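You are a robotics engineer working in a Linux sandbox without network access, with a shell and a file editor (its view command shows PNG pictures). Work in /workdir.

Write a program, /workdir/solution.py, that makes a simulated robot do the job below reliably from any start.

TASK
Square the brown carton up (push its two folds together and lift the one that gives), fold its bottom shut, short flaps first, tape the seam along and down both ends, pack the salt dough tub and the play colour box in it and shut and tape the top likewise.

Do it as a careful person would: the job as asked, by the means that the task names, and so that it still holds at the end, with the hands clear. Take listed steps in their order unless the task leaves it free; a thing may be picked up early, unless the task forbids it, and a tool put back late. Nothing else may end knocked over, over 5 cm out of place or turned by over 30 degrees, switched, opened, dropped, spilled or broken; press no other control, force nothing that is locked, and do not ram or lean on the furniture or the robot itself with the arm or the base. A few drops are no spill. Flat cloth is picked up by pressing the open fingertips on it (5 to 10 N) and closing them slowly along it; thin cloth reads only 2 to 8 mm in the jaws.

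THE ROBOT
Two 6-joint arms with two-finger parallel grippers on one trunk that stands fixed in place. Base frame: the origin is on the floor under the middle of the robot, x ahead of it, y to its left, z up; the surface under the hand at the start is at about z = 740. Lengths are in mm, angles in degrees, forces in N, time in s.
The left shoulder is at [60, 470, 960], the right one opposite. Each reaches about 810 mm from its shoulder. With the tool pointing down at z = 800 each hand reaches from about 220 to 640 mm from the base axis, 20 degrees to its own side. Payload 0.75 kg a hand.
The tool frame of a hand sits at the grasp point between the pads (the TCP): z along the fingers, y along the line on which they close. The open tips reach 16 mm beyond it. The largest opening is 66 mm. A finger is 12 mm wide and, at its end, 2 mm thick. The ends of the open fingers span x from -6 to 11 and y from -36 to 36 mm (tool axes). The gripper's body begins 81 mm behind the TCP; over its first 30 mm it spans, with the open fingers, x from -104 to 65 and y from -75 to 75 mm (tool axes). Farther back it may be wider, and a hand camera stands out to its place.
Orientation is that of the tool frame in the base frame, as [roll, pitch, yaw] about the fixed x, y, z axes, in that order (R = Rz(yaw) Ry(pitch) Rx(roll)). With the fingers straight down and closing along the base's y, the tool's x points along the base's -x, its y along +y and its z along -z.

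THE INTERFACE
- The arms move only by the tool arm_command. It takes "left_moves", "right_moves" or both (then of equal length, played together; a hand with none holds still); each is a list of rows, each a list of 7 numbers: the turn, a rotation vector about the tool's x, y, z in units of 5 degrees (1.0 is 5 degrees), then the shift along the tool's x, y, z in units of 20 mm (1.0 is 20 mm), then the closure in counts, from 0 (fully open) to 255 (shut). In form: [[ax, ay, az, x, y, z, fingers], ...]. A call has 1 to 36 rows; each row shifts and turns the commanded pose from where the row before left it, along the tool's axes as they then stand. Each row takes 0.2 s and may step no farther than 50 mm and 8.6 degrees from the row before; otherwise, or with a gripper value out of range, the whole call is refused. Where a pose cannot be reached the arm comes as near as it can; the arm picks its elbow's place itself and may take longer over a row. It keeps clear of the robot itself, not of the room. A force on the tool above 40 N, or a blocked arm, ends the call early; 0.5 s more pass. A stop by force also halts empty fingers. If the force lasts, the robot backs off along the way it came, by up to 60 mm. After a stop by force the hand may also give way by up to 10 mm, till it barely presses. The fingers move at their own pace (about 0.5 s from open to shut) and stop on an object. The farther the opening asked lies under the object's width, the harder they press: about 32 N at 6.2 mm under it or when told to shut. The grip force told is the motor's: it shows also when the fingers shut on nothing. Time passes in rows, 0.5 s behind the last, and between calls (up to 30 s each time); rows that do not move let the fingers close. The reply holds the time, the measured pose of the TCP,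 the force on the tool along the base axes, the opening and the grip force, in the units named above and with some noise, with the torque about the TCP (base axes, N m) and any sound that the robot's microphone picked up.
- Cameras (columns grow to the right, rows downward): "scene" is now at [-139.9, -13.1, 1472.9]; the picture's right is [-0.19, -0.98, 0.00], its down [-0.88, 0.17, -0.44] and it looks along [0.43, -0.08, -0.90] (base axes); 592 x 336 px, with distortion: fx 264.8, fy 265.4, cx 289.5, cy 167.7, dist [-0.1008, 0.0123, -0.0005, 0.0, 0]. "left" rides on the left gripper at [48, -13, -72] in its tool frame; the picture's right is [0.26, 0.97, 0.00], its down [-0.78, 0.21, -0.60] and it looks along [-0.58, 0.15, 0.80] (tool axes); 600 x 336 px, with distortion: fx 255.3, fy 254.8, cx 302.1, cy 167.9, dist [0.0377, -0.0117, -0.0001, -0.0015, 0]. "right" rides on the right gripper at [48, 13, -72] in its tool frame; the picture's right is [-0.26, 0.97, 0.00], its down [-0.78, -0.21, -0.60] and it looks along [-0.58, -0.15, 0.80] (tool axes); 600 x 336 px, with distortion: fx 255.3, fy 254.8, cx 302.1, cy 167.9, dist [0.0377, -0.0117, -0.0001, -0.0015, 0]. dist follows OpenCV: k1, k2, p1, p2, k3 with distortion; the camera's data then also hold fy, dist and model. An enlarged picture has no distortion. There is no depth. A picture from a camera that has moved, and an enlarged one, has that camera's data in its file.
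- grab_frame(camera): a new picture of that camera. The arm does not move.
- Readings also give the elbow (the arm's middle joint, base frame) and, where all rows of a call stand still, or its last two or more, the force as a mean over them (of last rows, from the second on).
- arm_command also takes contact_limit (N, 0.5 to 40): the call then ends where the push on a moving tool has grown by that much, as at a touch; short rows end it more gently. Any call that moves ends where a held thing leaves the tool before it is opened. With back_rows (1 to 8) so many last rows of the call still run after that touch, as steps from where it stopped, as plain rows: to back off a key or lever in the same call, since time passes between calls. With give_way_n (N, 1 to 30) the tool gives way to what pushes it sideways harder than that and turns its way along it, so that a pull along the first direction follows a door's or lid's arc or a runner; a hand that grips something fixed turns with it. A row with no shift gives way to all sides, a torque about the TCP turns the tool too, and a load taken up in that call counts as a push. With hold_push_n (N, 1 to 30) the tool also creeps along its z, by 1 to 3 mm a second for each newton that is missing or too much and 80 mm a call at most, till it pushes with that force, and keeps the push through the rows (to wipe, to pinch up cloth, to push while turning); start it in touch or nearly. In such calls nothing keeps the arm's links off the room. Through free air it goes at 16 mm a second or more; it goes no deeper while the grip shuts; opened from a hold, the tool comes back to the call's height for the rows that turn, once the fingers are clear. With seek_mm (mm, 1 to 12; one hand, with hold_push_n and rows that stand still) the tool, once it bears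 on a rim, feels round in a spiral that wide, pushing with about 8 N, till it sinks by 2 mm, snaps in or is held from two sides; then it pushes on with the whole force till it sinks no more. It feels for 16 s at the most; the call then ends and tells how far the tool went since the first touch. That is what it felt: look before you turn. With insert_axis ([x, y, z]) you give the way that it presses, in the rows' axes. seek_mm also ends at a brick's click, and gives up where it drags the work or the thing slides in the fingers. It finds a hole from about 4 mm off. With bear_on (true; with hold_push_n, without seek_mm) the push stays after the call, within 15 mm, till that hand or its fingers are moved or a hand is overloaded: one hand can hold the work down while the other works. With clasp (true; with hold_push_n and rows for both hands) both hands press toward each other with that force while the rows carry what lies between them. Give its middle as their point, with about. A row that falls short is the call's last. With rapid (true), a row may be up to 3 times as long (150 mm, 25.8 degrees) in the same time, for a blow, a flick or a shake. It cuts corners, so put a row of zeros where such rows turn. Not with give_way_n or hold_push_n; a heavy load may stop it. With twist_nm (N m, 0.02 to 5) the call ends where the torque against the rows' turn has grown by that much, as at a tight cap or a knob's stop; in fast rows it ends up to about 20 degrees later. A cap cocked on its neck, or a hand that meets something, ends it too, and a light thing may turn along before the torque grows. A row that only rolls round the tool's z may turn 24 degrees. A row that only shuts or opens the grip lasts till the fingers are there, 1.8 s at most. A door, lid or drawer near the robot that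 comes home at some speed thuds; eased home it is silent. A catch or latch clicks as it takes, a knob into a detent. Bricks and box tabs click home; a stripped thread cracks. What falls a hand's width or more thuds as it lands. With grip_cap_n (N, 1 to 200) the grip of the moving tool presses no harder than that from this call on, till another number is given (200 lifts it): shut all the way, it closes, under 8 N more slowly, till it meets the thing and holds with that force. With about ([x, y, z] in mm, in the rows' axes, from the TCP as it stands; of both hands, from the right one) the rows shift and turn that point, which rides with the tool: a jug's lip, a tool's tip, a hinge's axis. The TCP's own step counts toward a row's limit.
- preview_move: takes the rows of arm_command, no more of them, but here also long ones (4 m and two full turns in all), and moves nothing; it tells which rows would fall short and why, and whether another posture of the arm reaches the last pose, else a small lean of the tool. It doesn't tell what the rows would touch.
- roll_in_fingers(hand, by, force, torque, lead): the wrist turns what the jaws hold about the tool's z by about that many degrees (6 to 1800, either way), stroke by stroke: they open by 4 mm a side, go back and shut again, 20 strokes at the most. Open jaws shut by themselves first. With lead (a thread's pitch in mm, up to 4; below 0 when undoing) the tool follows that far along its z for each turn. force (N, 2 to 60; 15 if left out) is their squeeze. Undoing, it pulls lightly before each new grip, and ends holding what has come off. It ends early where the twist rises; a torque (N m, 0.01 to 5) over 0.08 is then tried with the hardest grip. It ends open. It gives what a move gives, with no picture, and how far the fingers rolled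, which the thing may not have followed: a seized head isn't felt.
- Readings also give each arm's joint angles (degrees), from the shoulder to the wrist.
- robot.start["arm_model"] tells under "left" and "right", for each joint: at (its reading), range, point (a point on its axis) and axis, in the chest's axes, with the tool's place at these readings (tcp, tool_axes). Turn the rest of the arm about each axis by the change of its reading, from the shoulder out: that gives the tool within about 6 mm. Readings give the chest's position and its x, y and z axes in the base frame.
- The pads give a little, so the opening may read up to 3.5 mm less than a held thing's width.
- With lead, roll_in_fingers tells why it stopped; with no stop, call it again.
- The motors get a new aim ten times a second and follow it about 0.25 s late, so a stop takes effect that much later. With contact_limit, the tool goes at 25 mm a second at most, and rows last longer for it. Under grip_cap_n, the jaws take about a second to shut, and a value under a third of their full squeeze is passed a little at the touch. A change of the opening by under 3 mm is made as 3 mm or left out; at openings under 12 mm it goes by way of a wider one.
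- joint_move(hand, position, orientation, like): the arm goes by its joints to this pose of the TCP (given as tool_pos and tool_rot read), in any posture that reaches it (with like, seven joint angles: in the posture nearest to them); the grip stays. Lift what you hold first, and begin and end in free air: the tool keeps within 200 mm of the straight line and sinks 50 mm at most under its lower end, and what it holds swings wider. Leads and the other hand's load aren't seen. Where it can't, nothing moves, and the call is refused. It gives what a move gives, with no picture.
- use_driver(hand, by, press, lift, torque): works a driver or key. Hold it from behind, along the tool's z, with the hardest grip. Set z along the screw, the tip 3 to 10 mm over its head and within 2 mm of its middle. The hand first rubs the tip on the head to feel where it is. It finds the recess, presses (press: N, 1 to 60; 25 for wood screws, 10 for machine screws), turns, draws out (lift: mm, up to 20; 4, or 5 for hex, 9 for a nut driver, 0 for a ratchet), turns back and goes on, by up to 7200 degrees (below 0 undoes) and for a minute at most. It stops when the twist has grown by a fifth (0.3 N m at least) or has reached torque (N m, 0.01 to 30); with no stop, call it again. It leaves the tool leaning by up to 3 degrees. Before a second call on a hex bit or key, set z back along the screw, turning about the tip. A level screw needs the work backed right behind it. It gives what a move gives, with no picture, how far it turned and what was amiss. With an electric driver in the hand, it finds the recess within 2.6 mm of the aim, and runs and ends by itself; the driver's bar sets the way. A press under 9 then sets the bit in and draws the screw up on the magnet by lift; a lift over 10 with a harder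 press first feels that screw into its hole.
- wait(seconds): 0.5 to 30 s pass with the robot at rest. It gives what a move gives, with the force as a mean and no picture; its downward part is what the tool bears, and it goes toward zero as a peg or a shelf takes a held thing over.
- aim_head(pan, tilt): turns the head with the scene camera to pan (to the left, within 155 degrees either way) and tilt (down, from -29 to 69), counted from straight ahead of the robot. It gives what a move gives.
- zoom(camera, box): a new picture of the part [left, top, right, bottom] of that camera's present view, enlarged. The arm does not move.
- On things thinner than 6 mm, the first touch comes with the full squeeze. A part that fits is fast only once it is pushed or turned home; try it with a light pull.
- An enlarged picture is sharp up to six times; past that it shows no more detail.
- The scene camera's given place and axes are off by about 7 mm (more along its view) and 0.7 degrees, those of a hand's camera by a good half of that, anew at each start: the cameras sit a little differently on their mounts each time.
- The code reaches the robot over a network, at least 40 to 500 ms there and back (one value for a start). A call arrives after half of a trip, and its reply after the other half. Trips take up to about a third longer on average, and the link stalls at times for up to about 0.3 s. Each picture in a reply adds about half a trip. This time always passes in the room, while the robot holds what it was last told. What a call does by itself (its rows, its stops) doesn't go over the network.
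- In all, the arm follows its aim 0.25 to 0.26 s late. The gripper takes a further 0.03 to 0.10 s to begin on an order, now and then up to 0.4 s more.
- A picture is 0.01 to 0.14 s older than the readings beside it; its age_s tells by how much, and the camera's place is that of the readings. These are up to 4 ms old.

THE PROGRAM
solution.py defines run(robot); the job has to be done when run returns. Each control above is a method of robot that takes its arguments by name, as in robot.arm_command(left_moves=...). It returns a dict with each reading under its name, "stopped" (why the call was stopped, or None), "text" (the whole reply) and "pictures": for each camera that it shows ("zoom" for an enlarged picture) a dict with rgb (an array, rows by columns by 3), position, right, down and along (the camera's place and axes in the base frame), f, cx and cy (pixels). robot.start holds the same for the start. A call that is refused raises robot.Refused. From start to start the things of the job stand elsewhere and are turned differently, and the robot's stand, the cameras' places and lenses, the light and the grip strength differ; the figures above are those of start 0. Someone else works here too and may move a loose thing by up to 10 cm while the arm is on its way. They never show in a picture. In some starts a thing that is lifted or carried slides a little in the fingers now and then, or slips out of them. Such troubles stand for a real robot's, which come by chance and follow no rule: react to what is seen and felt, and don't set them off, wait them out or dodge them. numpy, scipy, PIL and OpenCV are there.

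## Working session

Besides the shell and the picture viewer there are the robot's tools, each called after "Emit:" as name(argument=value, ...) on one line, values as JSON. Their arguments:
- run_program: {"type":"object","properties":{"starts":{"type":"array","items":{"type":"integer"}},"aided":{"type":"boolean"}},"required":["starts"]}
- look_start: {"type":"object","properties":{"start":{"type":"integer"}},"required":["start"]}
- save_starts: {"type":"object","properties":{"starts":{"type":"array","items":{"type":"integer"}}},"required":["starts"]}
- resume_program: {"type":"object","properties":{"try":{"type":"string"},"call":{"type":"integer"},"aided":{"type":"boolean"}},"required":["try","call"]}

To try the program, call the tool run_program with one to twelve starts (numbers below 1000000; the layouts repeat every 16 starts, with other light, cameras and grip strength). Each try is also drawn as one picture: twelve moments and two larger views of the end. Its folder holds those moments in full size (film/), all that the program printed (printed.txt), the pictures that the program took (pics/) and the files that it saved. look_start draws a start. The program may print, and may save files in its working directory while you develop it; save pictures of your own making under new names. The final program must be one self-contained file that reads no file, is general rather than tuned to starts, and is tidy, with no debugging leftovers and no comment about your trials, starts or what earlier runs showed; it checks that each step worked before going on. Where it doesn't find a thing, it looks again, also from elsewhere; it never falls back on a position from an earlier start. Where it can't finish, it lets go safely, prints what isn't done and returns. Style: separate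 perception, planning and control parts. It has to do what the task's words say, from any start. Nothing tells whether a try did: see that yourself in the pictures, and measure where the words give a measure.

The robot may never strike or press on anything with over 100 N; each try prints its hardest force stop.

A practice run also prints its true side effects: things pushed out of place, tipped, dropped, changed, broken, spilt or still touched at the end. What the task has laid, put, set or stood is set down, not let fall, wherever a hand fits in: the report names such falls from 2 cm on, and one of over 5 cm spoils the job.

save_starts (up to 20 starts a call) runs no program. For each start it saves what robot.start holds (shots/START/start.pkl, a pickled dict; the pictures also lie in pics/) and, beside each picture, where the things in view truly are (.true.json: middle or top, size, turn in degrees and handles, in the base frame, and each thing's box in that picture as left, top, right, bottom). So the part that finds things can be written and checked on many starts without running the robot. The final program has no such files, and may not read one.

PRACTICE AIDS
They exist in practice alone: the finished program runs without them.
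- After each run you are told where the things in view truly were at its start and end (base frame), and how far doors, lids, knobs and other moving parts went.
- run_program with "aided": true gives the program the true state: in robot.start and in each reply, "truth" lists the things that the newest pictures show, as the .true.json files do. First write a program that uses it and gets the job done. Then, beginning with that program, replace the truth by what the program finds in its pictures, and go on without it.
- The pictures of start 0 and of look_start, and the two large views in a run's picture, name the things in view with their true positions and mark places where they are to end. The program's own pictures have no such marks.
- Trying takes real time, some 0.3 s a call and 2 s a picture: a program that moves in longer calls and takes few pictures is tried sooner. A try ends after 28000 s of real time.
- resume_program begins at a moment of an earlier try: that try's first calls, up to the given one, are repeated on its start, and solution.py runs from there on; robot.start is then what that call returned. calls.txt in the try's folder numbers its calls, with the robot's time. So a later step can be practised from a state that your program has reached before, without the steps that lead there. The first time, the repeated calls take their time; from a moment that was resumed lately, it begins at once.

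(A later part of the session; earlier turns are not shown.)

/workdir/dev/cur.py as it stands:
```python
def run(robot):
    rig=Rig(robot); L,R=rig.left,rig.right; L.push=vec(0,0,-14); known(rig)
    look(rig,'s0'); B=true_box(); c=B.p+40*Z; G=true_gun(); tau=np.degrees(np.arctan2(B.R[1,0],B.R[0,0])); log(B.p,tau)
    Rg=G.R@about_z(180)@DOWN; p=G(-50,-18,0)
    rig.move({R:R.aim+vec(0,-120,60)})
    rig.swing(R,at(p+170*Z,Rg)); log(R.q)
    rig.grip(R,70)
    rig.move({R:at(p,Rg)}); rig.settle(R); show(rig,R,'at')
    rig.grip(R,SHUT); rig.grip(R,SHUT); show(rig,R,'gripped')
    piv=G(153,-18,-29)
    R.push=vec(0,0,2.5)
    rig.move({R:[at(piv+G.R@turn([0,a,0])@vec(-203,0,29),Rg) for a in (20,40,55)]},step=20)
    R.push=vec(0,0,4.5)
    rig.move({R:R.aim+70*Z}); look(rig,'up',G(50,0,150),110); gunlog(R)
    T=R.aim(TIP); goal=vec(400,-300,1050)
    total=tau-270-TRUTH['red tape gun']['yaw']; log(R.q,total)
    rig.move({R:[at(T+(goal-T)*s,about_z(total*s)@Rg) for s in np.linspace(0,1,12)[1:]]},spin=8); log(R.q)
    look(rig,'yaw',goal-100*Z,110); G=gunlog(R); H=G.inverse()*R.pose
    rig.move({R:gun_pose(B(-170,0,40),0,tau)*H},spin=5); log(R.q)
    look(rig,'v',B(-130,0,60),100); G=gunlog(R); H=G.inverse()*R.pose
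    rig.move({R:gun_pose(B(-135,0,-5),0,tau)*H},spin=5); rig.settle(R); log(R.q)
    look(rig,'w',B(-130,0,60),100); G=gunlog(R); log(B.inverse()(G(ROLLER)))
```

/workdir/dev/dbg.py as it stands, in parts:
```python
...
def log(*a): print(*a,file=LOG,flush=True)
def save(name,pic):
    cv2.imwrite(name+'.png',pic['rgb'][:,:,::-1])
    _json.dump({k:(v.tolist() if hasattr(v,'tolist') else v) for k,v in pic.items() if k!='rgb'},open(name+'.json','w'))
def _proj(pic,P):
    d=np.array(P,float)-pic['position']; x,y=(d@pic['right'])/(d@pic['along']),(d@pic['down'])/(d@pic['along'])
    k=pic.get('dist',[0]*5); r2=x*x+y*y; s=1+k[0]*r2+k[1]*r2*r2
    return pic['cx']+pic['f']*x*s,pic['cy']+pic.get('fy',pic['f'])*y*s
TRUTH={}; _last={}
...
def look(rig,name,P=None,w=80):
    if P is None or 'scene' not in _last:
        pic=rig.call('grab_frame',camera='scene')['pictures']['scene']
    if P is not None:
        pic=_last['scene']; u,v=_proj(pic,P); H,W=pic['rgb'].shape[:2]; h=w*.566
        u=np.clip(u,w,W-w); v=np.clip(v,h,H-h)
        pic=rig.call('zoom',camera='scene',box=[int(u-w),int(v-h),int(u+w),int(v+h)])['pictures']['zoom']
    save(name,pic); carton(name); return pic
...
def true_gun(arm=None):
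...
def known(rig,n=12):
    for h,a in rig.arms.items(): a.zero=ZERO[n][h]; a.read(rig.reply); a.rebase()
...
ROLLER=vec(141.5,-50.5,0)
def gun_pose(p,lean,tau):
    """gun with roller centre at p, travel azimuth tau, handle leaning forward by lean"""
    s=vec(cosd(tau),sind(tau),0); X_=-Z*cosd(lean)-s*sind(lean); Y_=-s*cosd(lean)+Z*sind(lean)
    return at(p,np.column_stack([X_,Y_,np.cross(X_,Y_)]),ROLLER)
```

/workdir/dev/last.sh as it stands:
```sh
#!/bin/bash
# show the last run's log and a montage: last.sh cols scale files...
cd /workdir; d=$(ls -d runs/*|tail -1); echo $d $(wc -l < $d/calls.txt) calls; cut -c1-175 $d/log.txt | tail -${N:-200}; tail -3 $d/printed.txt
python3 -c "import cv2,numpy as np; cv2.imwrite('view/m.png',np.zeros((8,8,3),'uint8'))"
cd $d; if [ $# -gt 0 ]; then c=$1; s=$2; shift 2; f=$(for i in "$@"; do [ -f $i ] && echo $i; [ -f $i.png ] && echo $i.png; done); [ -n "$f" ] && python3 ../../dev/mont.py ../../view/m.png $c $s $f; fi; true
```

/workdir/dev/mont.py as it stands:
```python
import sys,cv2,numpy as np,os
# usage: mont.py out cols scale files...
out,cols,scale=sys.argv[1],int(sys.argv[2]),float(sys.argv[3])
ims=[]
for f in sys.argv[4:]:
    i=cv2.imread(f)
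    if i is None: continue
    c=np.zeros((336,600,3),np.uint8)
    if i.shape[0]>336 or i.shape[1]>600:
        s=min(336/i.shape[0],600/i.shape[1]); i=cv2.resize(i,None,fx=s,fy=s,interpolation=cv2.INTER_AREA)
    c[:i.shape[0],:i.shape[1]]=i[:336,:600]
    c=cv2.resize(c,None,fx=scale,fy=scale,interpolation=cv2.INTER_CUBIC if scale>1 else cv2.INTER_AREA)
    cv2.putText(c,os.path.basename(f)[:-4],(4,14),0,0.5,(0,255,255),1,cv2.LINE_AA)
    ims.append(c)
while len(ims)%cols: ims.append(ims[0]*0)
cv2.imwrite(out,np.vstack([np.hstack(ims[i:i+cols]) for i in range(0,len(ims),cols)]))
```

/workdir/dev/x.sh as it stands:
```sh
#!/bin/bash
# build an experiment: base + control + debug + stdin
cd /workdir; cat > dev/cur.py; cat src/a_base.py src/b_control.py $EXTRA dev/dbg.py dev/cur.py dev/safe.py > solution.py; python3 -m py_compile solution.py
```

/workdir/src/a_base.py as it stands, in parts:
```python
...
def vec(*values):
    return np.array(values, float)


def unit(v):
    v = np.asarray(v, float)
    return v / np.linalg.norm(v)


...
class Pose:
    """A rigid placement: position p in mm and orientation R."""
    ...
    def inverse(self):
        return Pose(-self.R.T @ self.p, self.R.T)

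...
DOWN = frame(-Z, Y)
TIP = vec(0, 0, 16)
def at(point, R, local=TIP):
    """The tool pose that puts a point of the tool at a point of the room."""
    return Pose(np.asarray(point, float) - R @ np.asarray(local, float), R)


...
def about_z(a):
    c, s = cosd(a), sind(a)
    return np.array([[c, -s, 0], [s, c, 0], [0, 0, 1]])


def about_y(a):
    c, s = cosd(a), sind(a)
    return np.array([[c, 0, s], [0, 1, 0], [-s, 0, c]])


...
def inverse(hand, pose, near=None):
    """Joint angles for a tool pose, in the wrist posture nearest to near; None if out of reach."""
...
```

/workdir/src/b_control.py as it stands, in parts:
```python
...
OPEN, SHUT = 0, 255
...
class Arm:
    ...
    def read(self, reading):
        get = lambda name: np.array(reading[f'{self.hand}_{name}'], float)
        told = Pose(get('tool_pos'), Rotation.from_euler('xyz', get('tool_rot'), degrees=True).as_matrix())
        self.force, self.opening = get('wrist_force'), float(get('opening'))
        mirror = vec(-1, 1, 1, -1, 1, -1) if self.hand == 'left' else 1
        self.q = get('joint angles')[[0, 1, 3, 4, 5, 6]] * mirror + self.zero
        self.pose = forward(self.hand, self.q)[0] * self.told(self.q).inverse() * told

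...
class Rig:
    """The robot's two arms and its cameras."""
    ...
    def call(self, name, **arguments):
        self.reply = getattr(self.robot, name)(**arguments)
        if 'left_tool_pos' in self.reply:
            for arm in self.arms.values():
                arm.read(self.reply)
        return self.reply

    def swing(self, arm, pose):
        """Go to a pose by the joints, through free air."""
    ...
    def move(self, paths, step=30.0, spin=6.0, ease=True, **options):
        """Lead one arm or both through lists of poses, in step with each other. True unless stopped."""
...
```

```bash
cd /workdir; dev/last.sh 2 0.8 up yaw v w | sed 's/[a-z]*f=-\?0 \?//g'
```

```text
runs/052_start12 182 calls
   T s0 ([297.0, -145.0, 859.0], -42.0, 90) bbf=90 btf=-3 bw=90 fbf=89 ftf=6 lbf=90 lw=90 rbf=90 rw=90
[345.  -91.7 859. ] 138.00000000000003
[ 12.7  -0.1 110.5 177.4 -68.5   2.8]
   ! arm_command right hand out of reach, approached as far as the arm can: row 1 (row 1: joint 4 at its end (1 is at the shoulder); short by 11.0 mm and 3.0 degrees)
 340.6 at r [ 395.5 -402.8  767.1] err [0. 0. 0.] [0. 0. 0.] F [ 5.3 -0.4 -4.9] op 48.0
 342.3 gripped r [ 395.3 -401.9  767.5] err [-0.2  1.   0.4] [ 0.  -0.   0.4] F [ 4.7  0.6 -0.7] op 21.8
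   T up ([297.0, -146.0, 859.0], -42.0, 90) bbf=90 btf=-3 bw=90 fbf=89 ftf=6 lbf=90 lw=90 rbf=90 rw=90
   G  [537.0, -371.0, 962.0] 6.0 46 X [ 69.5   7.  -71.6] Z [69.4 19.6 69.3] tcp in gun [-58.9 -16.5   8.3] toolz [ 72.6   4.4 -68.7] roller [ 644.9 -410.5  865.2]
[ 11.4  18.2  74.8 177.3 -86.3   3.1] -137.99999999999997
[ 26.4   3.4  83.9 177.5 -91.7 156.3]
   T yaw ([297.0, -146.0, 859.0], -42.0, 90) bbf=90 btf=-3 bw=90 fbf=89 ftf=7 lbf=90 lw=90 rbf=90 rw=90
   G  [398.0, -349.0, 1022.0] -127.0 47 X [-42.1 -53.6 -73.2] Z [-45.6 -57.2  68.1] tcp in gun [-59.7 -19.6   6.8] toolz [ 73.3   4.1 -67.9] roller [ 298.9 -393.5  918.3]
   ! arm_command right hand out of reach, approached as far as the arm can: row 1 (row 1: joint 4 at its end (1 is at the shoulder); short by 7.0 mm and 4.0 degrees)
[ 26.4   3.1  84.  177.5 -89.8 157.1]
   T v ([297.0, -146.0, 859.0], -42.0, 90) bbf=90 btf=-3 bw=90 fbf=89 ftf=7 lbf=90 lw=90 rbf=90 rw=90
   G  [405.0, -345.0, 1023.0] -127.0 50 X [-39.4 -51.  -76.5] Z [-52.5 -55.8  64.3] tcp in gun [-59.3 -19.5   7.6] toolz [ 74.4   1.3 -66.9] roller [ 311.1 -384.1  912.4]
   ! arm_command right hand out of reach, approached as far as the arm can: row 2 (row 2: joint 4 at its end (1 is at the shoulder); short by 12.0 mm and 6.0 degrees)
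[ 27.7   1.2  85.6 177.4 -83.7 159.3]
   T w ([297.0, -146.0, 859.0], -42.0, 90) bbf=90 btf=-3 bw=90 fbf=89 ftf=7 lbf=90 lw=90 rbf=90 rw=90
   G  [416.0, -329.0, 1027.0] -124.0 56 X [-32.3 -46.8 -82.3] Z [-60.7 -56.5  55.9] tcp in gun [-60.  -18.9   7.8] toolz [ 73.9  -0.5 -67.4] roller [ 333.7 -360.9  905.5]
[-171.7  207.7   46.5]
```

View /workdir/view/m.png

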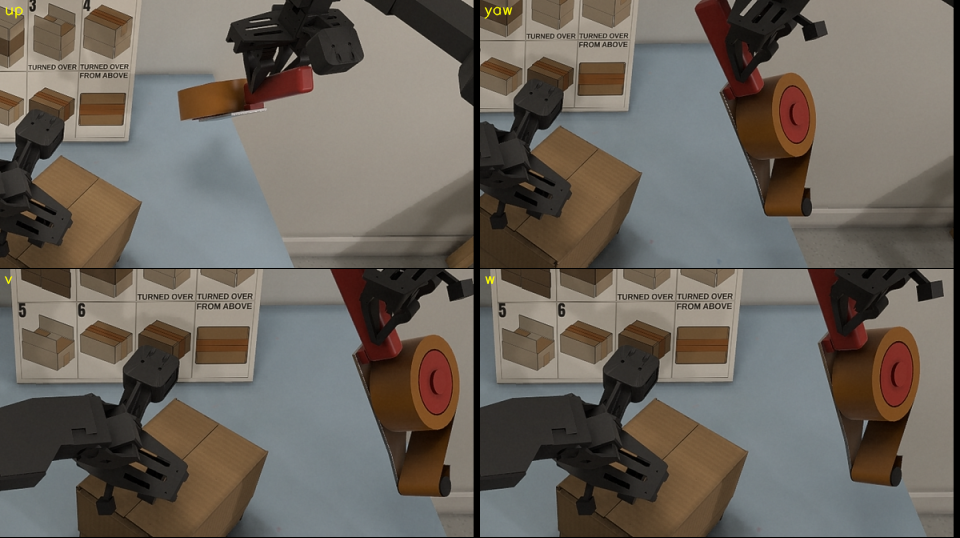

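```bash
cd /workdir; python3 - <<'EOF'
s=open('dev/cur.py').read()
s=s.replace("Rg=G.R@about_z(180)@DOWN","Rg=G.R@about_z(168)@DOWN")
s=s.replace("    rig.swing(R,at(p+170*Z,Rg)); log(R.q)\n","    T=at(p+170*Z,Rg); rig.move({R:Pose(T.p,about_z(-70)@DOWN)}); rig.move({R:T},spin=8); log(R.q)\n")
s=s.replace("total=tau-270-TRUTH['red tape gun']['yaw']","total=tau-258-G0").replace("G=true_gun();","G=true_gun(); G0=TRUTH['red tape gun']['yaw'];")
open('/tmp/x.py','w').write(s)
EOF
dev/x.sh < /tmp/x.py
```

```text
(no output)
```

Emit:
resume_program(try="051_start12", call=164, aided=true)

```text
start 12: the program ran to its end; ended at 347 s after 17 calls; force stops 0; side effects: parcel back bottom is still touched; parcel front bottom is still touched; picture: runs/053_start12/film.png
truly, at the start (base frame, mm): brown carton middle [403.0, 5.0, 742.0], turned -90.0 degrees; salt dough tub middle [442.0, 196.0, 771.0], turned 13.0 degrees; brown carton inside top [361.0, 5.0, 813.0], turned -90.0 degrees; play colour box middle [466.0, 296.0, 765.0], turned -91.0 degrees; brown carton back bottom flap middle [319.0, -135.0, 751.0], turned to 0.0 degrees (shut 90.0, open 0.0); brown carton back wall middle [403.0, -135.0, 751.0], turned to 178.0 degrees (shut 90.0, open 0.0); brown carton front bottom flap middle [319.0, 5.0, 742.0], turned to 0.0 degrees (shut 90.0, open 0.0); brown carton left bottom flap middle [323.0, 35.0, 748.0], turned to 0.0 degrees (shut 90.0, open 0.0); brown carton back top flap middle [487.0, -135.0, 751.0], turned to 0.0 degrees (shut 90.0, open 0.0); brown carton left wall middle [403.0, 35.0, 748.0], turned to 2.0 degrees (shut 90.0, open 0.0); brown carton front top flap middle [487.0, 5.0, 742.0], turned to 0.0 degrees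 (shut 90.0, open 0.0); brown carton left top flap middle [483.0, 35.0, 748.0], turned to 0.0 degrees (shut 90.0, open 0.0); pin cap middle [423.0, 450.0, 749.0], turned 90.0 degrees; press piston middle [528.0, 445.0, 777.0], turned 90.0 degrees; noodle die middle [328.0, 450.0, 747.0], turned 90.0 degrees; red tape gun middle [442.0, -371.0, 769.0], turned 10.0 degrees
truly, at the end (base frame, mm): brown carton middle [297.0, -146.0, 859.0], turned -42.0 degrees; salt dough tub middle [301.0, 340.0, 771.0], turned 13.0 degrees; brown carton inside top [344.0, -92.0, 901.0], turned -42.0 degrees; play colour box middle [466.0, 296.0, 765.0], turned -91.0 degrees; brown carton left bottom flap middle [295.0, -48.0, 903.0], turned to 90.0 degrees (shut 90.0, open 0.0); brown carton back bottom flap middle [368.0, -65.0, 907.0], turned to 90.3 degrees (shut 90.0, open 0.0); brown carton front bottom flap middle [320.0, -119.0, 908.0], turned to 88.6 degrees (shut 90.0, open 0.0); brown carton left wall middle [268.0, -24.0, 859.0], turned to 90.2 degrees (shut 90.0, open 0.0); brown carton back wall middle [392.0, -38.0, 859.0], turned to 89.8 degrees (shut 90.0, open 0.0); brown carton right bottom flap middle [394.0, -136.0, 903.0], turned to 90.0 degrees (shut 90.0, open 0.0); brown carton left top flap middle [268.0, -24.0, 779.0], turned to -0.0 degrees (shut 90.0, open 0.0); brown carton back top flap middle [393.0, -36.0, 775.0], turned to -3.3 degrees (shut 90.0, open 0.0); brown carton right wall middle [421.0, -160.0, 859.0], turned to 90.2 degrees (shut 90.0, open 0.0); brown carton front top flap middle [300.0, -143.0, 775.0], turned to 6.4 degrees (shut 90.0, open 0.0); brown carton right top flap middle [421.0, -160.0, 779.0], turned to 0.0 degrees (shut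 90.0, open 0.0); red tape gun middle [442.0, -371.0, 769.0], turned 10.0 degrees
truly, parts that move: brown carton back bottom flap turns from 90 (shut) to 0 (open) degrees: 0 at the start, 0 to 90.3 on the way, 90.3 at the end; brown carton back wall turns from 90 (shut) to 0 (open) degrees: 178 at the start, 89.8 to 178 on the way, 89.8 at the end; brown carton front bottom flap turns from 90 (shut) to 0 (open) degrees: 0 at the start, 0 to 88.6 on the way, 88.6 at the end; brown carton left bottom flap turns from 90 (shut) to 0 (open) degrees: 0 at the start, 0 to 90 on the way, 90 at the end; brown carton back top flap turns from 90 (shut) to 0 (open) degrees: 0 at the start, -3.3 to 0 on the way, -3.3 at the end; brown carton left wall turns from 90 (shut) to 0 (open) degrees: 2 at the start, 2 to 90.2 on the way, 90.2 at the end; brown carton front top flap turns from 90 (shut) to 0 (open) degrees: 0 at the start, 0 to 6.4 on the way, 6.4 at the end; brown carton left top flap turns from 90 (shut) to 0 (open) degrees: 0 at the start, 0 to 0 on the way, -0 at the end
```

```bash
cd /workdir; dev/last.sh 2 0.8 up yaw v w | sed 's/[a-z]*f=-\?0 \?//g' | grep -v "   T "
```

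```text
runs/053_start12 181 calls
[345.  -91.7 859. ] 138.00000000000003
   ! arm_command right hand out of reach, approached as far as the arm can: row 13 (row 13: joint 6 at its end (1 is at the shoulder); short by 1.0 mm and 8.0 degrees)
[ 11.    0.1 109.9   0.5  69.3 177.3]
   ! arm_command right hand out of reach, approached as far as the arm can: row 1 (row 1: joint 6 at its end (1 is at the shoulder); short by 25.0 mm and 2.0 degrees)
 340.1 at r [ 399.4 -402.9  934.8] err [0. 0. 0.] [0. 0. 0.] F [0.8 2.2 2.9] op 48.0
 341.8 gripped r [ 398.9 -403.3  933.8] err [-0.5 -0.4 -1. ] [-0.   0.  -0.2] F [0.7 0.8 1.9] op 0.0
   ! arm_command right hand out of reach, approached as far as the arm can: row 1 (row 1: joint 6 at its end (1 is at the shoulder); short by 14.0 mm and 2.0 degrees)
   G  [442.0, -371.0, 769.0] 10.0 0 X [98.7 16.3 -0. ] Z [  0.  -0. 100.] tcp in gun [-44.5 -25.9 248.9] toolz [   2.4    1.8 -100. ] roller [ 589.8 -397.7  769. ]
[ 10.4  -2.3 100.8   1.1  80.1 177.7] -129.99999999999997
   ! arm_command right hand out of reach, approached as far as the arm can: row 1 (row 1: joint 6 at its end (1 is at the shoulder); short by 9.0 mm and 6.0 degrees)
[ 10.4  -2.3 100.8   1.1  80.1 177.7]
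   G  [442.0, -371.0, 769.0] 10.0 0 X [98.7 16.3 -0. ] Z [  0.  -0. 100.] tcp in gun [-44.4 -26.1 249.2] toolz [   2.4    1.8 -100. ] roller [ 589.8 -397.7  769. ]
   ! arm_command right hand out of reach, approached as far as the arm can: row 1 (row 1: joint 6 at its end (1 is at the shoulder); short by 1.0 mm and 3.0 degrees)
[  9.   -2.4 100.5   3.1  80.6 177.7]
   G  [442.0, -371.0, 769.0] 10.0 0 X [98.7 16.3 -0. ] Z [  0.  -0. 100.] tcp in gun [-44.3 -27.7 251.3] toolz [  2.2   5.2 -99.8] roller [ 589.8 -397.7  769. ]
   ! arm_command right hand out of reach, approached as far as the arm can: row 1 (row 1: joint 6 at its end (1 is at the shoulder); short by 3.0 mm and 3.0 degrees)
[  7.5  -2.4 100.4   5.2  81.  177.7]
   G  [442.0, -371.0, 769.0] 10.0 0 X [98.7 16.3 -0. ] Z [  0.  -0. 100.] tcp in gun [-45.1 -29.  252.7] toolz [  2.    8.8 -99.6] roller [ 589.8 -397.7  769. ]
[-386.7   63.6  -90. ]
```

View /workdir/view/m.png

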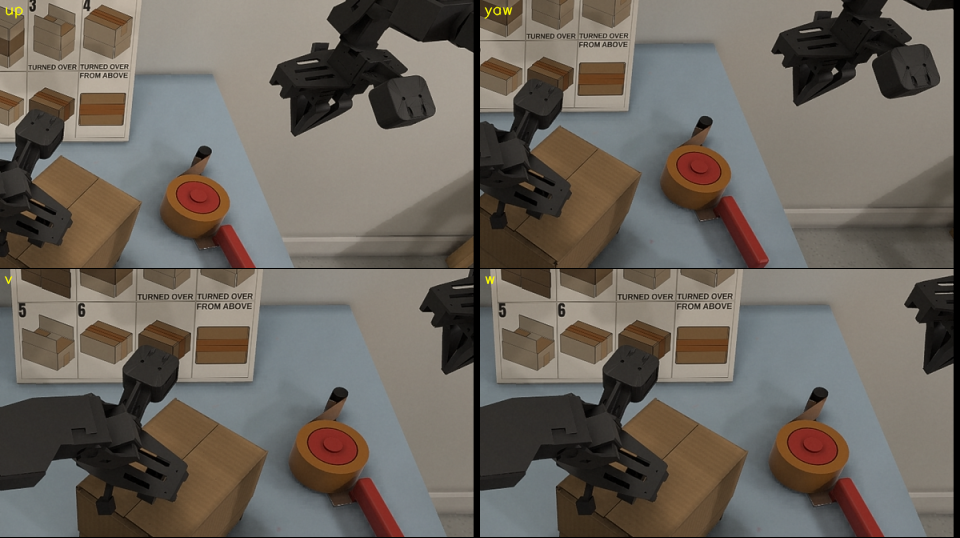

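```bash
cd /workdir; sed 's/about_z(-70)@DOWN/about_z(70)@DOWN/' dev/cur.py > /tmp/x.py; dev/x.sh < /tmp/x.py
```

```text
(no output)
```

Emit:
resume_program(try="051_start12", call=164, aided=true)

```text
start 12: the program ran to its end; ended at 361 s after 20 calls; force stops 0; side effects: parcel back bottom is still touched; parcel gun is still touched; parcel front bottom is still touched; picture: runs/054_start12/film.png
truly, at the start (base frame, mm): brown carton middle [403.0, 5.0, 742.0], turned -90.0 degrees; salt dough tub middle [442.0, 196.0, 771.0], turned 13.0 degrees; brown carton inside top [361.0, 5.0, 813.0], turned -90.0 degrees; play colour box middle [466.0, 296.0, 765.0], turned -91.0 degrees; brown carton back bottom flap middle [319.0, -135.0, 751.0], turned to 0.0 degrees (shut 90.0, open 0.0); brown carton back wall middle [403.0, -135.0, 751.0], turned to 178.0 degrees (shut 90.0, open 0.0); brown carton front bottom flap middle [319.0, 5.0, 742.0], turned to 0.0 degrees (shut 90.0, open 0.0); brown carton left bottom flap middle [323.0, 35.0, 748.0], turned to 0.0 degrees (shut 90.0, open 0.0); brown carton back top flap middle [487.0, -135.0, 751.0], turned to 0.0 degrees (shut 90.0, open 0.0); brown carton left wall middle [403.0, 35.0, 748.0], turned to 2.0 degrees (shut 90.0, open 0.0); brown carton front top flap middle [487.0, 5.0, 742.0], turned to 0.0 degrees (shut 90.0, open 0.0); brown carton left top flap middle [483.0, 35.0, 748.0], turned to 0.0 degrees (shut 90.0, open 0.0); pin cap middle [423.0, 450.0, 749.0], turned 90.0 degrees; press piston middle [528.0, 445.0, 777.0], turned 90.0 degrees; noodle die middle [328.0, 450.0, 747.0], turned 90.0 degrees; red tape gun middle [442.0, -371.0, 769.0], turned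 10.0 degrees
truly, at the end (base frame, mm): brown carton middle [297.0, -146.0, 859.0], turned -42.0 degrees; salt dough tub middle [301.0, 340.0, 771.0], turned 13.0 degrees; play colour box middle [466.0, 296.0, 765.0], turned -91.0 degrees; brown carton left bottom flap middle [295.0, -48.0, 903.0], turned to 90.0 degrees (shut 90.0, open 0.0); brown carton back bottom flap middle [368.0, -65.0, 907.0], turned to 90.3 degrees (shut 90.0, open 0.0); brown carton front bottom flap middle [320.0, -120.0, 908.0], turned to 88.6 degrees (shut 90.0, open 0.0); red tape gun middle [482.0, -215.0, 995.0], turned 37.0 degrees; brown carton left wall middle [268.0, -25.0, 859.0], turned to 90.2 degrees (shut 90.0, open 0.0); brown carton back wall middle [392.0, -39.0, 859.0], turned to 89.8 degrees (shut 90.0, open 0.0); brown carton right bottom flap middle [393.0, -137.0, 903.0], turned to 90.0 degrees (shut 90.0, open 0.0); brown carton left top flap middle [268.0, -25.0, 779.0], turned to -0.0 degrees (shut 90.0, open 0.0); brown carton right wall middle [420.0, -160.0, 859.0], turned to 90.2 degrees (shut 90.0, open 0.0); brown carton front top flap middle [299.0, -143.0, 775.0], turned to 6.6 degrees (shut 90.0, open 0.0); carton leaflet middle [767.0, -65.0, 873.0], turned -90.0 degrees
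truly, parts that move: brown carton back bottom flap turns from 90 (shut) to 0 (open) degrees: 0 at the start, 0 to 90.3 on the way, 90.3 at the end; brown carton back wall turns from 90 (shut) to 0 (open) degrees: 178 at the start, 89.8 to 178 on the way, 89.8 at the end; brown carton front bottom flap turns from 90 (shut) to 0 (open) degrees: 0 at the start, 0 to 88.6 on the way, 88.6 at the end; brown carton left bottom flap turns from 90 (shut) to 0 (open) degrees: 0 at the start, 0 to 90 on the way, 90 at the end; brown carton back top flap turns from 90 (shut) to 0 (open) degrees: 0 at the start, -3.4 to 0 on the way, -3.4 at the end; brown carton left wall turns from 90 (shut) to 0 (open) degrees: 2 at the start, 2 to 90.2 on the way, 90.2 at the end; brown carton front top flap turns from 90 (shut) to 0 (open) degrees: 0 at the start, 0 to 6.6 on the way, 6.6 at the end; brown carton left top flap turns from 90 (shut) to 0 (open) degrees: 0 at the start, 0 to 0 on the way, -0 at the end
```

```bash
cd /workdir; dev/last.sh 2 0.8 up yaw v w | sed 's/[a-z]*f=-\?0 \?//g' | grep -v "   T "
```

```text
runs/054_start12 184 calls
[345.  -91.7 859. ] 138.00000000000003
[  11.5    0.1  110.5    0.4   69.  -165.8]
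 344.8 at r [ 397.1 -397.8  768.7] err [ 1.2 -0.4 -0.3] [-0.2 -0.2  0.1] F [ 2.1 -0.3  3.3] op 48.0
 346.6 gripped r [ 395.4 -397.   768.1] err [-0.5  0.4 -0.9] [-0.2  0.2  0.3] F [-2.8 -1.1  4.1] op 21.6
   G  [539.0, -365.0, 966.0] -2.0 41 X [ 75.5  -3.2 -65.5] Z [65.5  5.2 75.4] tcp in gun [-54.4 -17.5   8. ] toolz [ 65.2   5.4 -75.6] roller [ 646.4 -419.9  876.4]
[  11.6   19.    74.    -0.3   87.2 -166.7] -129.99999999999997
[ 26.5   4.   84.1  -0.3  92.3 -21.2]
   G  [393.0, -339.0, 1023.0] -132.0 42 X [-50.  -55.  -66.9] Z [-44.9 -49.6  74.3] tcp in gun [-52.2 -19.9  10.4] toolz [ 67.4   0.5 -73.8] roller [ 284.9 -382.9  928.3]
[ 21.2  -1.4  97.6  28.2  43.2 -40.2]
   G  [507.0, -241.0, 1042.0] -135.0 89 X [  -1.5   -1.  -100. ] Z [-67.  -74.2   1.7] tcp in gun [-51.  -19.6  10.7] toolz [ 66.5   0.9 -74.7] roller [ 467.4 -208.6  900.7]
[ 26.6  -2.5 108.5  30.6  31.4 -41.4]
   G  [482.0, -215.0, 995.0] 37.0 90 X [  -0.3    0.3 -100. ] Z [-62.3 -78.2  -0.1] tcp in gun [-51.2 -20.   10. ] toolz [ 66.6   5.5 -74.4] roller [ 442.1 -183.1  853.7]
[-133.3    2.9   -5.3]
```

View /workdir/view/m.png

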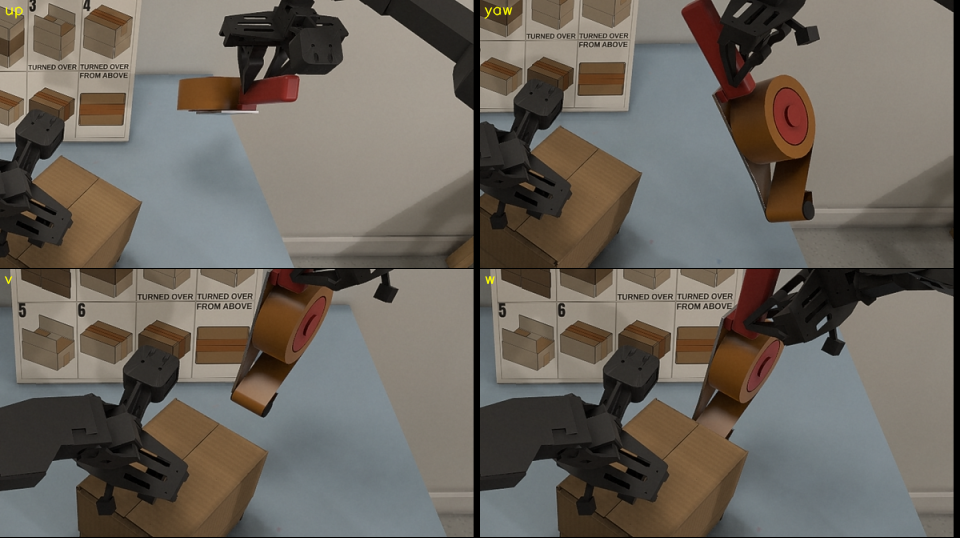

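```bash
cd /workdir; dev/x.sh <<'EOF'
def run(robot):
    rig=Rig(robot); L,R=rig.left,rig.right; L.push=vec(0,0,-14); R.push=vec(0,0,4.5); known(rig)
    look(rig,'s0'); B=Pose((344.5,-92.5,859),about_z(138)); tau=138; a_=B.R[:,0]
    G=true_gun(R); H=G.inverse()*R.pose
    def go(a,z,lean,F,n=(0,0),name=None,step=6):
        R.push=vec(0,0,4.5)+B.R@vec(n[0],0,n[1])*F
        rig.move({R:gun_pose(B(a,0,z),lean,tau)*H},step=step,spin=4)
        if name:
            look(rig,name,B(-70,0,60),80); G=true_gun(R); log(name,'roller',B.inverse()(G(ROLLER)),'lean',round(np.degrees(np.arcsin(-G.R[:,0]@a_))),'F',B.R.T@R.force)
    go(-125,0,-10,0)
    go(-115.5,0,-10,6,(1,0),'a')
    go(-115.5,25,-10,6,(1,0))
    go(-115.5,48,-10,6,(1,0),'b')
    go(-112,60,-5,6,(.7,-.7)); go(-103,64,0,8,(0,-1),'c')
    go(-70,64,0,8,(0,-1),'d')
    go(-40,64,0,8,(0,-1),'e')
    go(-40,90,0,0,(0,-1),'f')
EOF
```

```text
(no output)
```

Emit:
resume_program(try="054_start12", call=184, aided=true)

```text
start 12: the program ran to its end; ended at 376 s after 16 calls; force stops 0; side effects: parcel back bottom is still touched; parcel gun is still touched; parcel front bottom is still touched; picture: runs/055_start12/film.png
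truly, at the start (base frame, mm): brown carton middle [403.0, 5.0, 742.0], turned -90.0 degrees; salt dough tub middle [442.0, 196.0, 771.0], turned 13.0 degrees; brown carton inside top [361.0, 5.0, 813.0], turned -90.0 degrees; play colour box middle [466.0, 296.0, 765.0], turned -91.0 degrees; brown carton back bottom flap middle [319.0, -135.0, 751.0], turned to 0.0 degrees (shut 90.0, open 0.0); brown carton back wall middle [403.0, -135.0, 751.0], turned to 178.0 degrees (shut 90.0, open 0.0); brown carton front bottom flap middle [319.0, 5.0, 742.0], turned to 0.0 degrees (shut 90.0, open 0.0); brown carton left bottom flap middle [323.0, 35.0, 748.0], turned to 0.0 degrees (shut 90.0, open 0.0); brown carton back top flap middle [487.0, -135.0, 751.0], turned to 0.0 degrees (shut 90.0, open 0.0); brown carton left wall middle [403.0, 35.0, 748.0], turned to 2.0 degrees (shut 90.0, open 0.0); brown carton front top flap middle [487.0, 5.0, 742.0], turned to 0.0 degrees (shut 90.0, open 0.0); brown carton left top flap middle [483.0, 35.0, 748.0], turned to 0.0 degrees (shut 90.0, open 0.0); pin cap middle [423.0, 450.0, 749.0], turned 90.0 degrees; press piston middle [528.0, 445.0, 777.0], turned 90.0 degrees; noodle die middle [328.0, 450.0, 747.0], turned 90.0 degrees; red tape gun middle [442.0, -371.0, 769.0], turned 10.0 degrees
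truly, at the end (base frame, mm): brown carton middle [296.0, -147.0, 859.0], turned -42.0 degrees; salt dough tub middle [301.0, 340.0, 771.0], turned 13.0 degrees; play colour box middle [466.0, 296.0, 765.0], turned -91.0 degrees; brown carton left bottom flap middle [295.0, -49.0, 903.0], turned to 90.0 degrees (shut 90.0, open 0.0); brown carton back bottom flap middle [368.0, -66.0, 907.0], turned to 90.3 degrees (shut 90.0, open 0.0); brown carton front bottom flap middle [320.0, -120.0, 908.0], turned to 88.6 degrees (shut 90.0, open 0.0); red tape gun middle [411.0, -155.0, 1099.0], turned 13.0 degrees; brown carton left wall middle [268.0, -25.0, 859.0], turned to 90.1 degrees (shut 90.0, open 0.0); brown carton back wall middle [391.0, -39.0, 859.0], turned to 89.9 degrees (shut 90.0, open 0.0); brown carton right bottom flap middle [393.0, -137.0, 903.0], turned to 90.0 degrees (shut 90.0, open 0.0); brown carton left top flap middle [268.0, -25.0, 779.0], turned to -0.0 degrees (shut 90.0, open 0.0); brown carton right wall middle [420.0, -160.0, 859.0], turned to 90.1 degrees (shut 90.0, open 0.0); brown carton front top flap middle [299.0, -143.0, 775.0], turned to 6.7 degrees (shut 90.0, open 0.0); brown carton right top flap middle [420.0, -160.0, 779.0], turned to 0.0 degrees (shut 90.0, open 0.0); carton leaflet middle [767.0, -65.0, 873.0], turned -90.0 degrees
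truly, parts that move: brown carton back bottom flap turns from 90 (shut) to 0 (open) degrees: 0 at the start, 0 to 90.3 on the way, 90.3 at the end; brown carton back wall turns from 90 (shut) to 0 (open) degrees: 178 at the start, 89.8 to 178 on the way, 89.9 at the end; brown carton front bottom flap turns from 90 (shut) to 0 (open) degrees: 0 at the start, 0 to 88.6 on the way, 88.6 at the end; brown carton left bottom flap turns from 90 (shut) to 0 (open) degrees: 0 at the start, 0 to 90 on the way, 90 at the end; brown carton back top flap turns from 90 (shut) to 0 (open) degrees: 0 at the start, 0 to 0 on the way, 0 at the end; brown carton left wall turns from 90 (shut) to 0 (open) degrees: 2 at the start, 2 to 90.2 on the way, 90.1 at the end; brown carton front top flap turns from 90 (shut) to 0 (open) degrees: 0 at the start, 0 to 6.7 on the way, 6.7 at the end; brown carton left top flap turns from 90 (shut) to 0 (open) degrees: 0 at the start, 0 to 0 on the way, -0 at the end
```

```bash
cd /workdir; dev/last.sh 3 0.7 a b c d e f | sed 's/[a-z]*f=-\?0 \?//g'
```

```text
runs/055_start12 200 calls
   T s0 ([297.0, -146.0, 859.0], -42.0, 90) bbf=90 bw=90 fbf=89 ftf=7 lbf=90 lw=90 rbf=90 rw=90
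   T a ([297.0, -146.0, 859.0], -42.0, 90) bbf=90 bw=90 fbf=89 ftf=7 lbf=90 lw=90 rbf=90 rw=90
a roller [-114.7   -4.     9.2] lean -8 F [-8.3 -9.9 -3.8]
   T b ([297.0, -147.0, 859.0], -42.0, 90) bbf=90 bw=90 fbf=89 ftf=7 lbf=90 lw=90 rbf=90 rw=90
b roller [-107.2  -16.7   59.1] lean -9 F [-1.8 -1.4 -9.7]
   T c ([296.0, -147.0, 859.0], -42.0, 90) bbf=90 bw=90 fbf=89 ftf=7 lbf=90 lw=90 rbf=90 rw=90
c roller [-106.4    2.1   60. ] lean 1 F [-3.1 -7.3 -2.4]
   T d ([296.0, -147.0, 859.0], -42.0, 90) bbf=90 bw=90 fbf=89 ftf=7 lbf=90 lw=90 rbf=90 rw=90
d roller [-75.3  -5.   64. ] lean 1 F [ -2.9 -10.2   0.3]
   T e ([296.0, -147.0, 859.0], -42.0, 90) bbf=90 bw=90 fbf=89 ftf=7 lbf=90 lw=90 rbf=90 rw=90
e roller [-44.2  -5.2  64. ] lean 1 F [ -2.2 -10.   -0.3]
   T f ([296.0, -147.0, 859.0], -42.0, 90) bbf=90 bw=90 fbf=89 ftf=7 lbf=90 lw=90 rbf=90 rw=90
f roller [-43.8  -6.6  97.7] lean 1 F [ -0.2  -0.5 -10.2]
```

View /workdir/view/m.png

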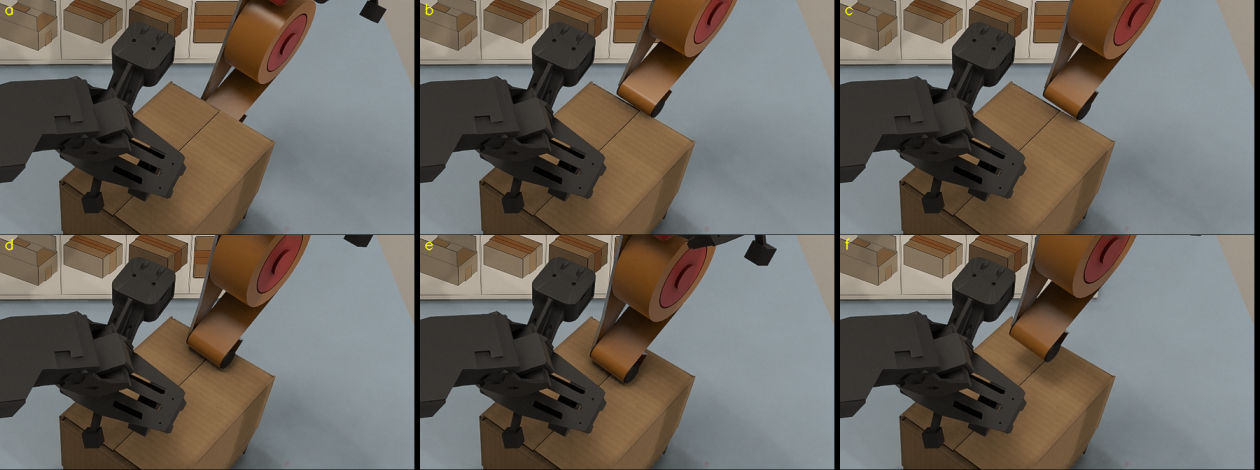

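```bash
cd /workdir; dev/x.sh <<'EOF'
def run(robot):
    rig=Rig(robot); L,R=rig.left,rig.right; known(rig)
    look(rig,'s0'); G=true_gun()
    R.closure=OPEN
    rig.move({R:R.aim+60*Z})
    cam=vec(48,13,-72); al=unit(vec(-.58,-.15,.8))
    P=G(135,-38,5)
    for k,(yaw,tilt,d) in enumerate([(0,-36,170),(90,10,170),(-70,10,170)]):
        Rt=G.R@about_z(yaw)@DOWN@about_y(-tilt if 0 else 0)
        if k==0: Rt=G.R@DOWN@about_y(36)
        if k==1: Rt=G.R@about_z(-80)@DOWN@about_y(-10)
        if k==2: Rt=G.R@about_z(80)@DOWN@about_y(-10)
        T=at(P,Rt,cam+al*d); log(T.p,inverse('right',T))
        rig.move({R:[T+60*Z,T]})
        pic=rig.call('grab_frame',camera='right')['pictures']['right']; u,v=_proj(pic,P)
        u=np.clip(u,110,490); v=np.clip(v,62,274)
        save(f'h{k}',rig.call('zoom',camera='right',box=[int(u-110),int(v-62),int(u+110),int(v+62)])['pictures']['zoom'])
        rig.move({R:T+60*Z})
EOF
```

```text
(no output)
```

Emit:
resume_program(try="045_start12", call=128, aided=true)

```text
start 12: the program ran to its end; ended at 298 s after 2 calls; force stops 0; side effects: none; picture: runs/056_start12/film.png
truly, at the start (base frame, mm): brown carton middle [403.0, 5.0, 742.0], turned -90.0 degrees; salt dough tub middle [442.0, 196.0, 771.0], turned 13.0 degrees; brown carton inside top [361.0, 5.0, 813.0], turned -90.0 degrees; play colour box middle [466.0, 296.0, 765.0], turned -91.0 degrees; brown carton back bottom flap middle [319.0, -135.0, 751.0], turned to 0.0 degrees (shut 90.0, open 0.0); brown carton back wall middle [403.0, -135.0, 751.0], turned to 178.0 degrees (shut 90.0, open 0.0); brown carton front bottom flap middle [319.0, 5.0, 742.0], turned to 0.0 degrees (shut 90.0, open 0.0); brown carton left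 bottom flap middle [323.0, 35.0, 748.0], turned to 0.0 degrees (shut 90.0, open 0.0); brown carton back top flap middle [487.0, -135.0, 751.0], turned to 0.0 degrees (shut 90.0, open 0.0); brown carton left wall middle [403.0, 35.0, 748.0], turned to 2.0 degrees (shut 90.0, open 0.0); brown carton front top flap middle [487.0, 5.0, 742.0], turned to 0.0 degrees (shut 90.0, open 0.0); brown carton left top flap middle [483.0, 35.0, 748.0], turned to 0.0 degrees (shut 90.0, open 0.0); pin cap middle [423.0, 450.0, 749.0], turned 90.0 degrees; press piston middle [528.0, 445.0, 777.0], turned 90.0 degrees; noodle die middle [328.0, 450.0, 747.0], turned 90.0 degrees; red tape gun middle [442.0, -371.0, 769.0], turned 10.0 degrees
truly, at the end (base frame, mm): brown carton middle [291.0, -106.0, 859.0], turned -54.0 degrees; salt dough tub middle [301.0, 340.0, 771.0], turned 13.0 degrees; brown carton inside top [350.0, -64.0, 901.0], turned -54.0 degrees; play colour box middle [466.0, 296.0, 765.0], turned -91.0 degrees; brown carton left bottom flap middle [311.0, -11.0, 909.0], turned to 80.2 degrees (shut 90.0, open 0.0); brown carton front bottom flap middle [291.0, -106.0, 943.0], turned to 0.4 degrees (shut 90.0, open 0.0); brown carton back bottom flap middle [409.0, -24.0, 943.0], turned to 0.3 degrees (shut 90.0, open 0.0); brown carton left wall middle [291.0, 18.0, 859.0], turned to 89.2 degrees (shut 90.0, open 0.0); brown carton right bottom flap middle [389.0, -119.0, 909.0], turned to 81.5 degrees (shut 90.0, open 0.0); brown carton back wall middle [409.0, -24.0, 859.0], turned to 90.8 degrees (shut 90.0, open 0.0); brown carton right wall middle [410.0, -147.0, 859.0], turned to 89.2 degrees (shut 90.0, open 0.0); brown carton left top flap middle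 [291.0, 18.0, 779.0], turned to -0.0 degrees (shut 90.0, open 0.0); brown carton front top flap middle [292.0, -105.0, 775.0], turned to 1.2 degrees (shut 90.0, open 0.0); brown carton back top flap middle [409.0, -24.0, 775.0], turned to 0.3 degrees (shut 90.0, open 0.0); brown carton right top flap middle [409.0, -148.0, 779.0], turned to 0.0 degrees (shut 90.0, open 0.0); red tape gun middle [442.0, -371.0, 769.0], turned 10.0 degrees
truly, parts that move: brown carton back bottom flap turns from 90 (shut) to 0 (open) degrees: 0 at the start, 0 to 0.3 on the way, 0.3 at the end; brown carton back wall turns from 90 (shut) to 0 (open) degrees: 178 at the start, 90.8 to 178 on the way, 90.8 at the end; brown carton front bottom flap turns from 90 (shut) to 0 (open) degrees: 0 at the start, 0 to 0.4 on the way, 0.4 at the end; brown carton left bottom flap turns from 90 (shut) to 0 (open) degrees: 0 at the start, 0 to 80.2 on the way, 80.2 at the end; brown carton back top flap turns from 90 (shut) to 0 (open) degrees: 0 at the start, 0 to 0.3 on the way, 0.3 at the end; brown carton left wall turns from 90 (shut) to 0 (open) degrees: 2 at the start, 2 to 89.2 on the way, 89.2 at the end; brown carton front top flap turns from 90 (shut) to 0 (open) degrees: 0 at the start, 0 to 1.2 on the way, 1.2 at the end; brown carton left top flap turns from 90 (shut) to 0 (open) degrees: 0 at the start, 0 to 0 on the way, -0 at the end
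```

```bash
cd /workdir; dev/last.sh 2 1 h0 h1 h2 | sed 's/[a-z]*f=-\?0 \?//g'
```

```text
runs/056_start12 130 calls
   T s0 ([291.0, -106.0, 859.0], -54.0, 90) bw=91 ftf=1 lbf=80 lw=89 rbf=82 rw=89
[ 576.1 -373.2  855.6] None
CRASH Failed('the right hand cannot reach [ 519. -295.  969.]') [('run', 424), ('move', 278), ('<genexpr>', 278), ('play', 287), ('row_to', 219)]
```

View /workdir/view/m.png

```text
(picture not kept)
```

```bash
cd /workdir; cat > /tmp/v.py <<'EOF'
def views(G):
    cam=vec(48,13,-72); al=unit(vec(-.58,-.15,.8)); P=G(135,-38,8)
    out=[]
    for yaw,tilt,d in [(90,30,165),(90,-12,175),(-90,-12,175)]:
        Rt=G.R@about_z(yaw)@DOWN@about_y(tilt)
        out.append(at(P,Rt,cam+al*d))
    return P,out
EOF
cat src/a_base.py /tmp/v.py - > /tmp/t.py <<'EOF'
np.set_printoptions(precision=1,suppress=True)
P,V=views(Pose((442,-371,769),about_z(10)))
for T in V: print(T.p,T(TIP),inverse('right',T),inverse('right',T+60*Z))
EOF
python3 /tmp/t.py; cat /tmp/v.py - <<'EOF' | dev/x.sh
def run(robot):
    rig=Rig(robot); L,R=rig.left,rig.right; known(rig)
    look(rig,'s0'); G=true_gun(); R.closure=OPEN
    rig.move({R:R.aim+vec(0,-150,0)})
    P,V=views(G)
    for k,T in enumerate(V):
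        rig.move({R:Pose((450,-400,950),DOWN)})
        rig.move({R:[T+50*Z,T]})
        pic=rig.call('grab_frame',camera='right')['pictures']['right']; u,v=_proj(pic,P)
        u=np.clip(u,110,490); v=np.clip(v,62,274)
        save(f'h{k}',rig.call('zoom',camera='right',box=[int(u-110),int(v-62),int(u+110),int(v+62)])['pictures']['zoom'])
        rig.move({R:T+50*Z})
EOF
```

```text
[ 571.9 -398.2  852.9] [ 573.3 -406.   839. ] [ 19.   42.4  70.3 -30.8  74.8 -70.8] [ 19.   38.1  66.  -29.9  82.2 -75.2]
[ 580.  -452.8  832.5] [ 579.5 -449.5  816.8] [  -2.6   43.2   68.4   12.4   71.5 -106.8] [  -2.6   39.1   63.9   11.9   79.9 -105. ]
[ 583.1 -317.1  832.5] [ 583.6 -320.4  816.8] [ 20.6  48.4  58.5 -12.2  75.7 103.9] [ 20.6  44.9  53.2 -11.9  84.2 102. ]
```

Emit:
resume_program(try="045_start12", call=128, aided=true)

```text
start 12: the program ran to its end; ended at 327 s after 17 calls; force stops 0; side effects: none; picture: runs/057_start12/film.png
truly, at the start (base frame, mm): brown carton middle [403.0, 5.0, 742.0], turned -90.0 degrees; salt dough tub middle [442.0, 196.0, 771.0], turned 13.0 degrees; brown carton inside top [361.0, 5.0, 813.0], turned -90.0 degrees; play colour box middle [466.0, 296.0, 765.0], turned -91.0 degrees; brown carton back bottom flap middle [319.0, -135.0, 751.0], turned to 0.0 degrees (shut 90.0, open 0.0); brown carton back wall middle [403.0, -135.0, 751.0], turned to 178.0 degrees (shut 90.0, open 0.0); brown carton front bottom flap middle [319.0, 5.0, 742.0], turned to 0.0 degrees (shut 90.0, open 0.0); brown carton left bottom flap middle [323.0, 35.0, 748.0], turned to 0.0 degrees (shut 90.0, open 0.0); brown carton back top flap middle [487.0, -135.0, 751.0], turned to 0.0 degrees (shut 90.0, open 0.0);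 brown carton left wall middle [403.0, 35.0, 748.0], turned to 2.0 degrees (shut 90.0, open 0.0); brown carton front top flap middle [487.0, 5.0, 742.0], turned to 0.0 degrees (shut 90.0, open 0.0); brown carton left top flap middle [483.0, 35.0, 748.0], turned to 0.0 degrees (shut 90.0, open 0.0); pin cap middle [423.0, 450.0, 749.0], turned 90.0 degrees; press piston middle [528.0, 445.0, 777.0], turned 90.0 degrees; noodle die middle [328.0, 450.0, 747.0], turned 90.0 degrees; red tape gun middle [442.0, -371.0, 769.0], turned 10.0 degrees
truly, at the end (base frame, mm): brown carton middle [291.0, -106.0, 859.0], turned -54.0 degrees; salt dough tub middle [301.0, 340.0, 771.0], turned 13.0 degrees; brown carton inside top [350.0, -64.0, 901.0], turned -54.0 degrees; play colour box middle [466.0, 296.0, 765.0], turned -91.0 degrees; brown carton left bottom flap middle [311.0, -11.0, 909.0], turned to 80.2 degrees (shut 90.0, open 0.0); brown carton front bottom flap middle [291.0, -106.0, 943.0], turned to 0.4 degrees (shut 90.0, open 0.0); brown carton back bottom flap middle [409.0, -24.0, 943.0], turned to 0.3 degrees (shut 90.0, open 0.0); red tape gun middle [442.0, -371.0, 769.0], turned 10.0 degrees; brown carton left wall middle [291.0, 18.0, 859.0], turned to 89.2 degrees (shut 90.0, open 0.0); brown carton right bottom flap middle [389.0, -119.0, 909.0], turned to 81.5 degrees (shut 90.0, open 0.0); brown carton back wall middle [409.0, -24.0, 859.0], turned to 90.8 degrees (shut 90.0, open 0.0); brown carton right wall middle [410.0, -147.0, 859.0], turned to 89.2 degrees (shut 90.0, open 0.0); brown carton left top flap middle [291.0, 18.0, 779.0], turned to -0.0 degrees (shut 90.0, open 0.0); brown carton right top flap middle [409.0, -148.0, 779.0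], turned to 0.0 degrees (shut 90.0, open 0.0); brown carton front top flap middle [292.0, -105.0, 775.0], turned to 1.2 degrees (shut 90.0, open 0.0); brown carton back top flap middle [409.0, -24.0, 775.0], turned to 0.3 degrees (shut 90.0, open 0.0)
truly, parts that move: brown carton back bottom flap turns from 90 (shut) to 0 (open) degrees: 0 at the start, 0 to 0.3 on the way, 0.3 at the end; brown carton back wall turns from 90 (shut) to 0 (open) degrees: 178 at the start, 90.8 to 178 on the way, 90.8 at the end; brown carton front bottom flap turns from 90 (shut) to 0 (open) degrees: 0 at the start, 0 to 0.4 on the way, 0.4 at the end; brown carton left bottom flap turns from 90 (shut) to 0 (open) degrees: 0 at the start, 0 to 80.2 on the way, 80.2 at the end; brown carton back top flap turns from 90 (shut) to 0 (open) degrees: 0 at the start, 0 to 0.3 on the way, 0.3 at the end; brown carton left wall turns from 90 (shut) to 0 (open) degrees: 2 at the start, 2 to 89.2 on the way, 89.2 at the end; brown carton front top flap turns from 90 (shut) to 0 (open) degrees: 0 at the start, 0 to 1.2 on the way, 1.2 at the end; brown carton left top flap turns from 90 (shut) to 0 (open) degrees: 0 at the start, 0 to 0 on the way, -0 at the end
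```

```bash
cd /workdir; dev/last.sh 2 1 h0 h1 h2 | sed 's/[a-z]*f=-\?0 \?//g'
```

```text
runs/057_start12 145 calls
   T s0 ([291.0, -106.0, 859.0], -54.0, 90) bw=91 ftf=1 lbf=80 lw=89 rbf=82 rw=89
```

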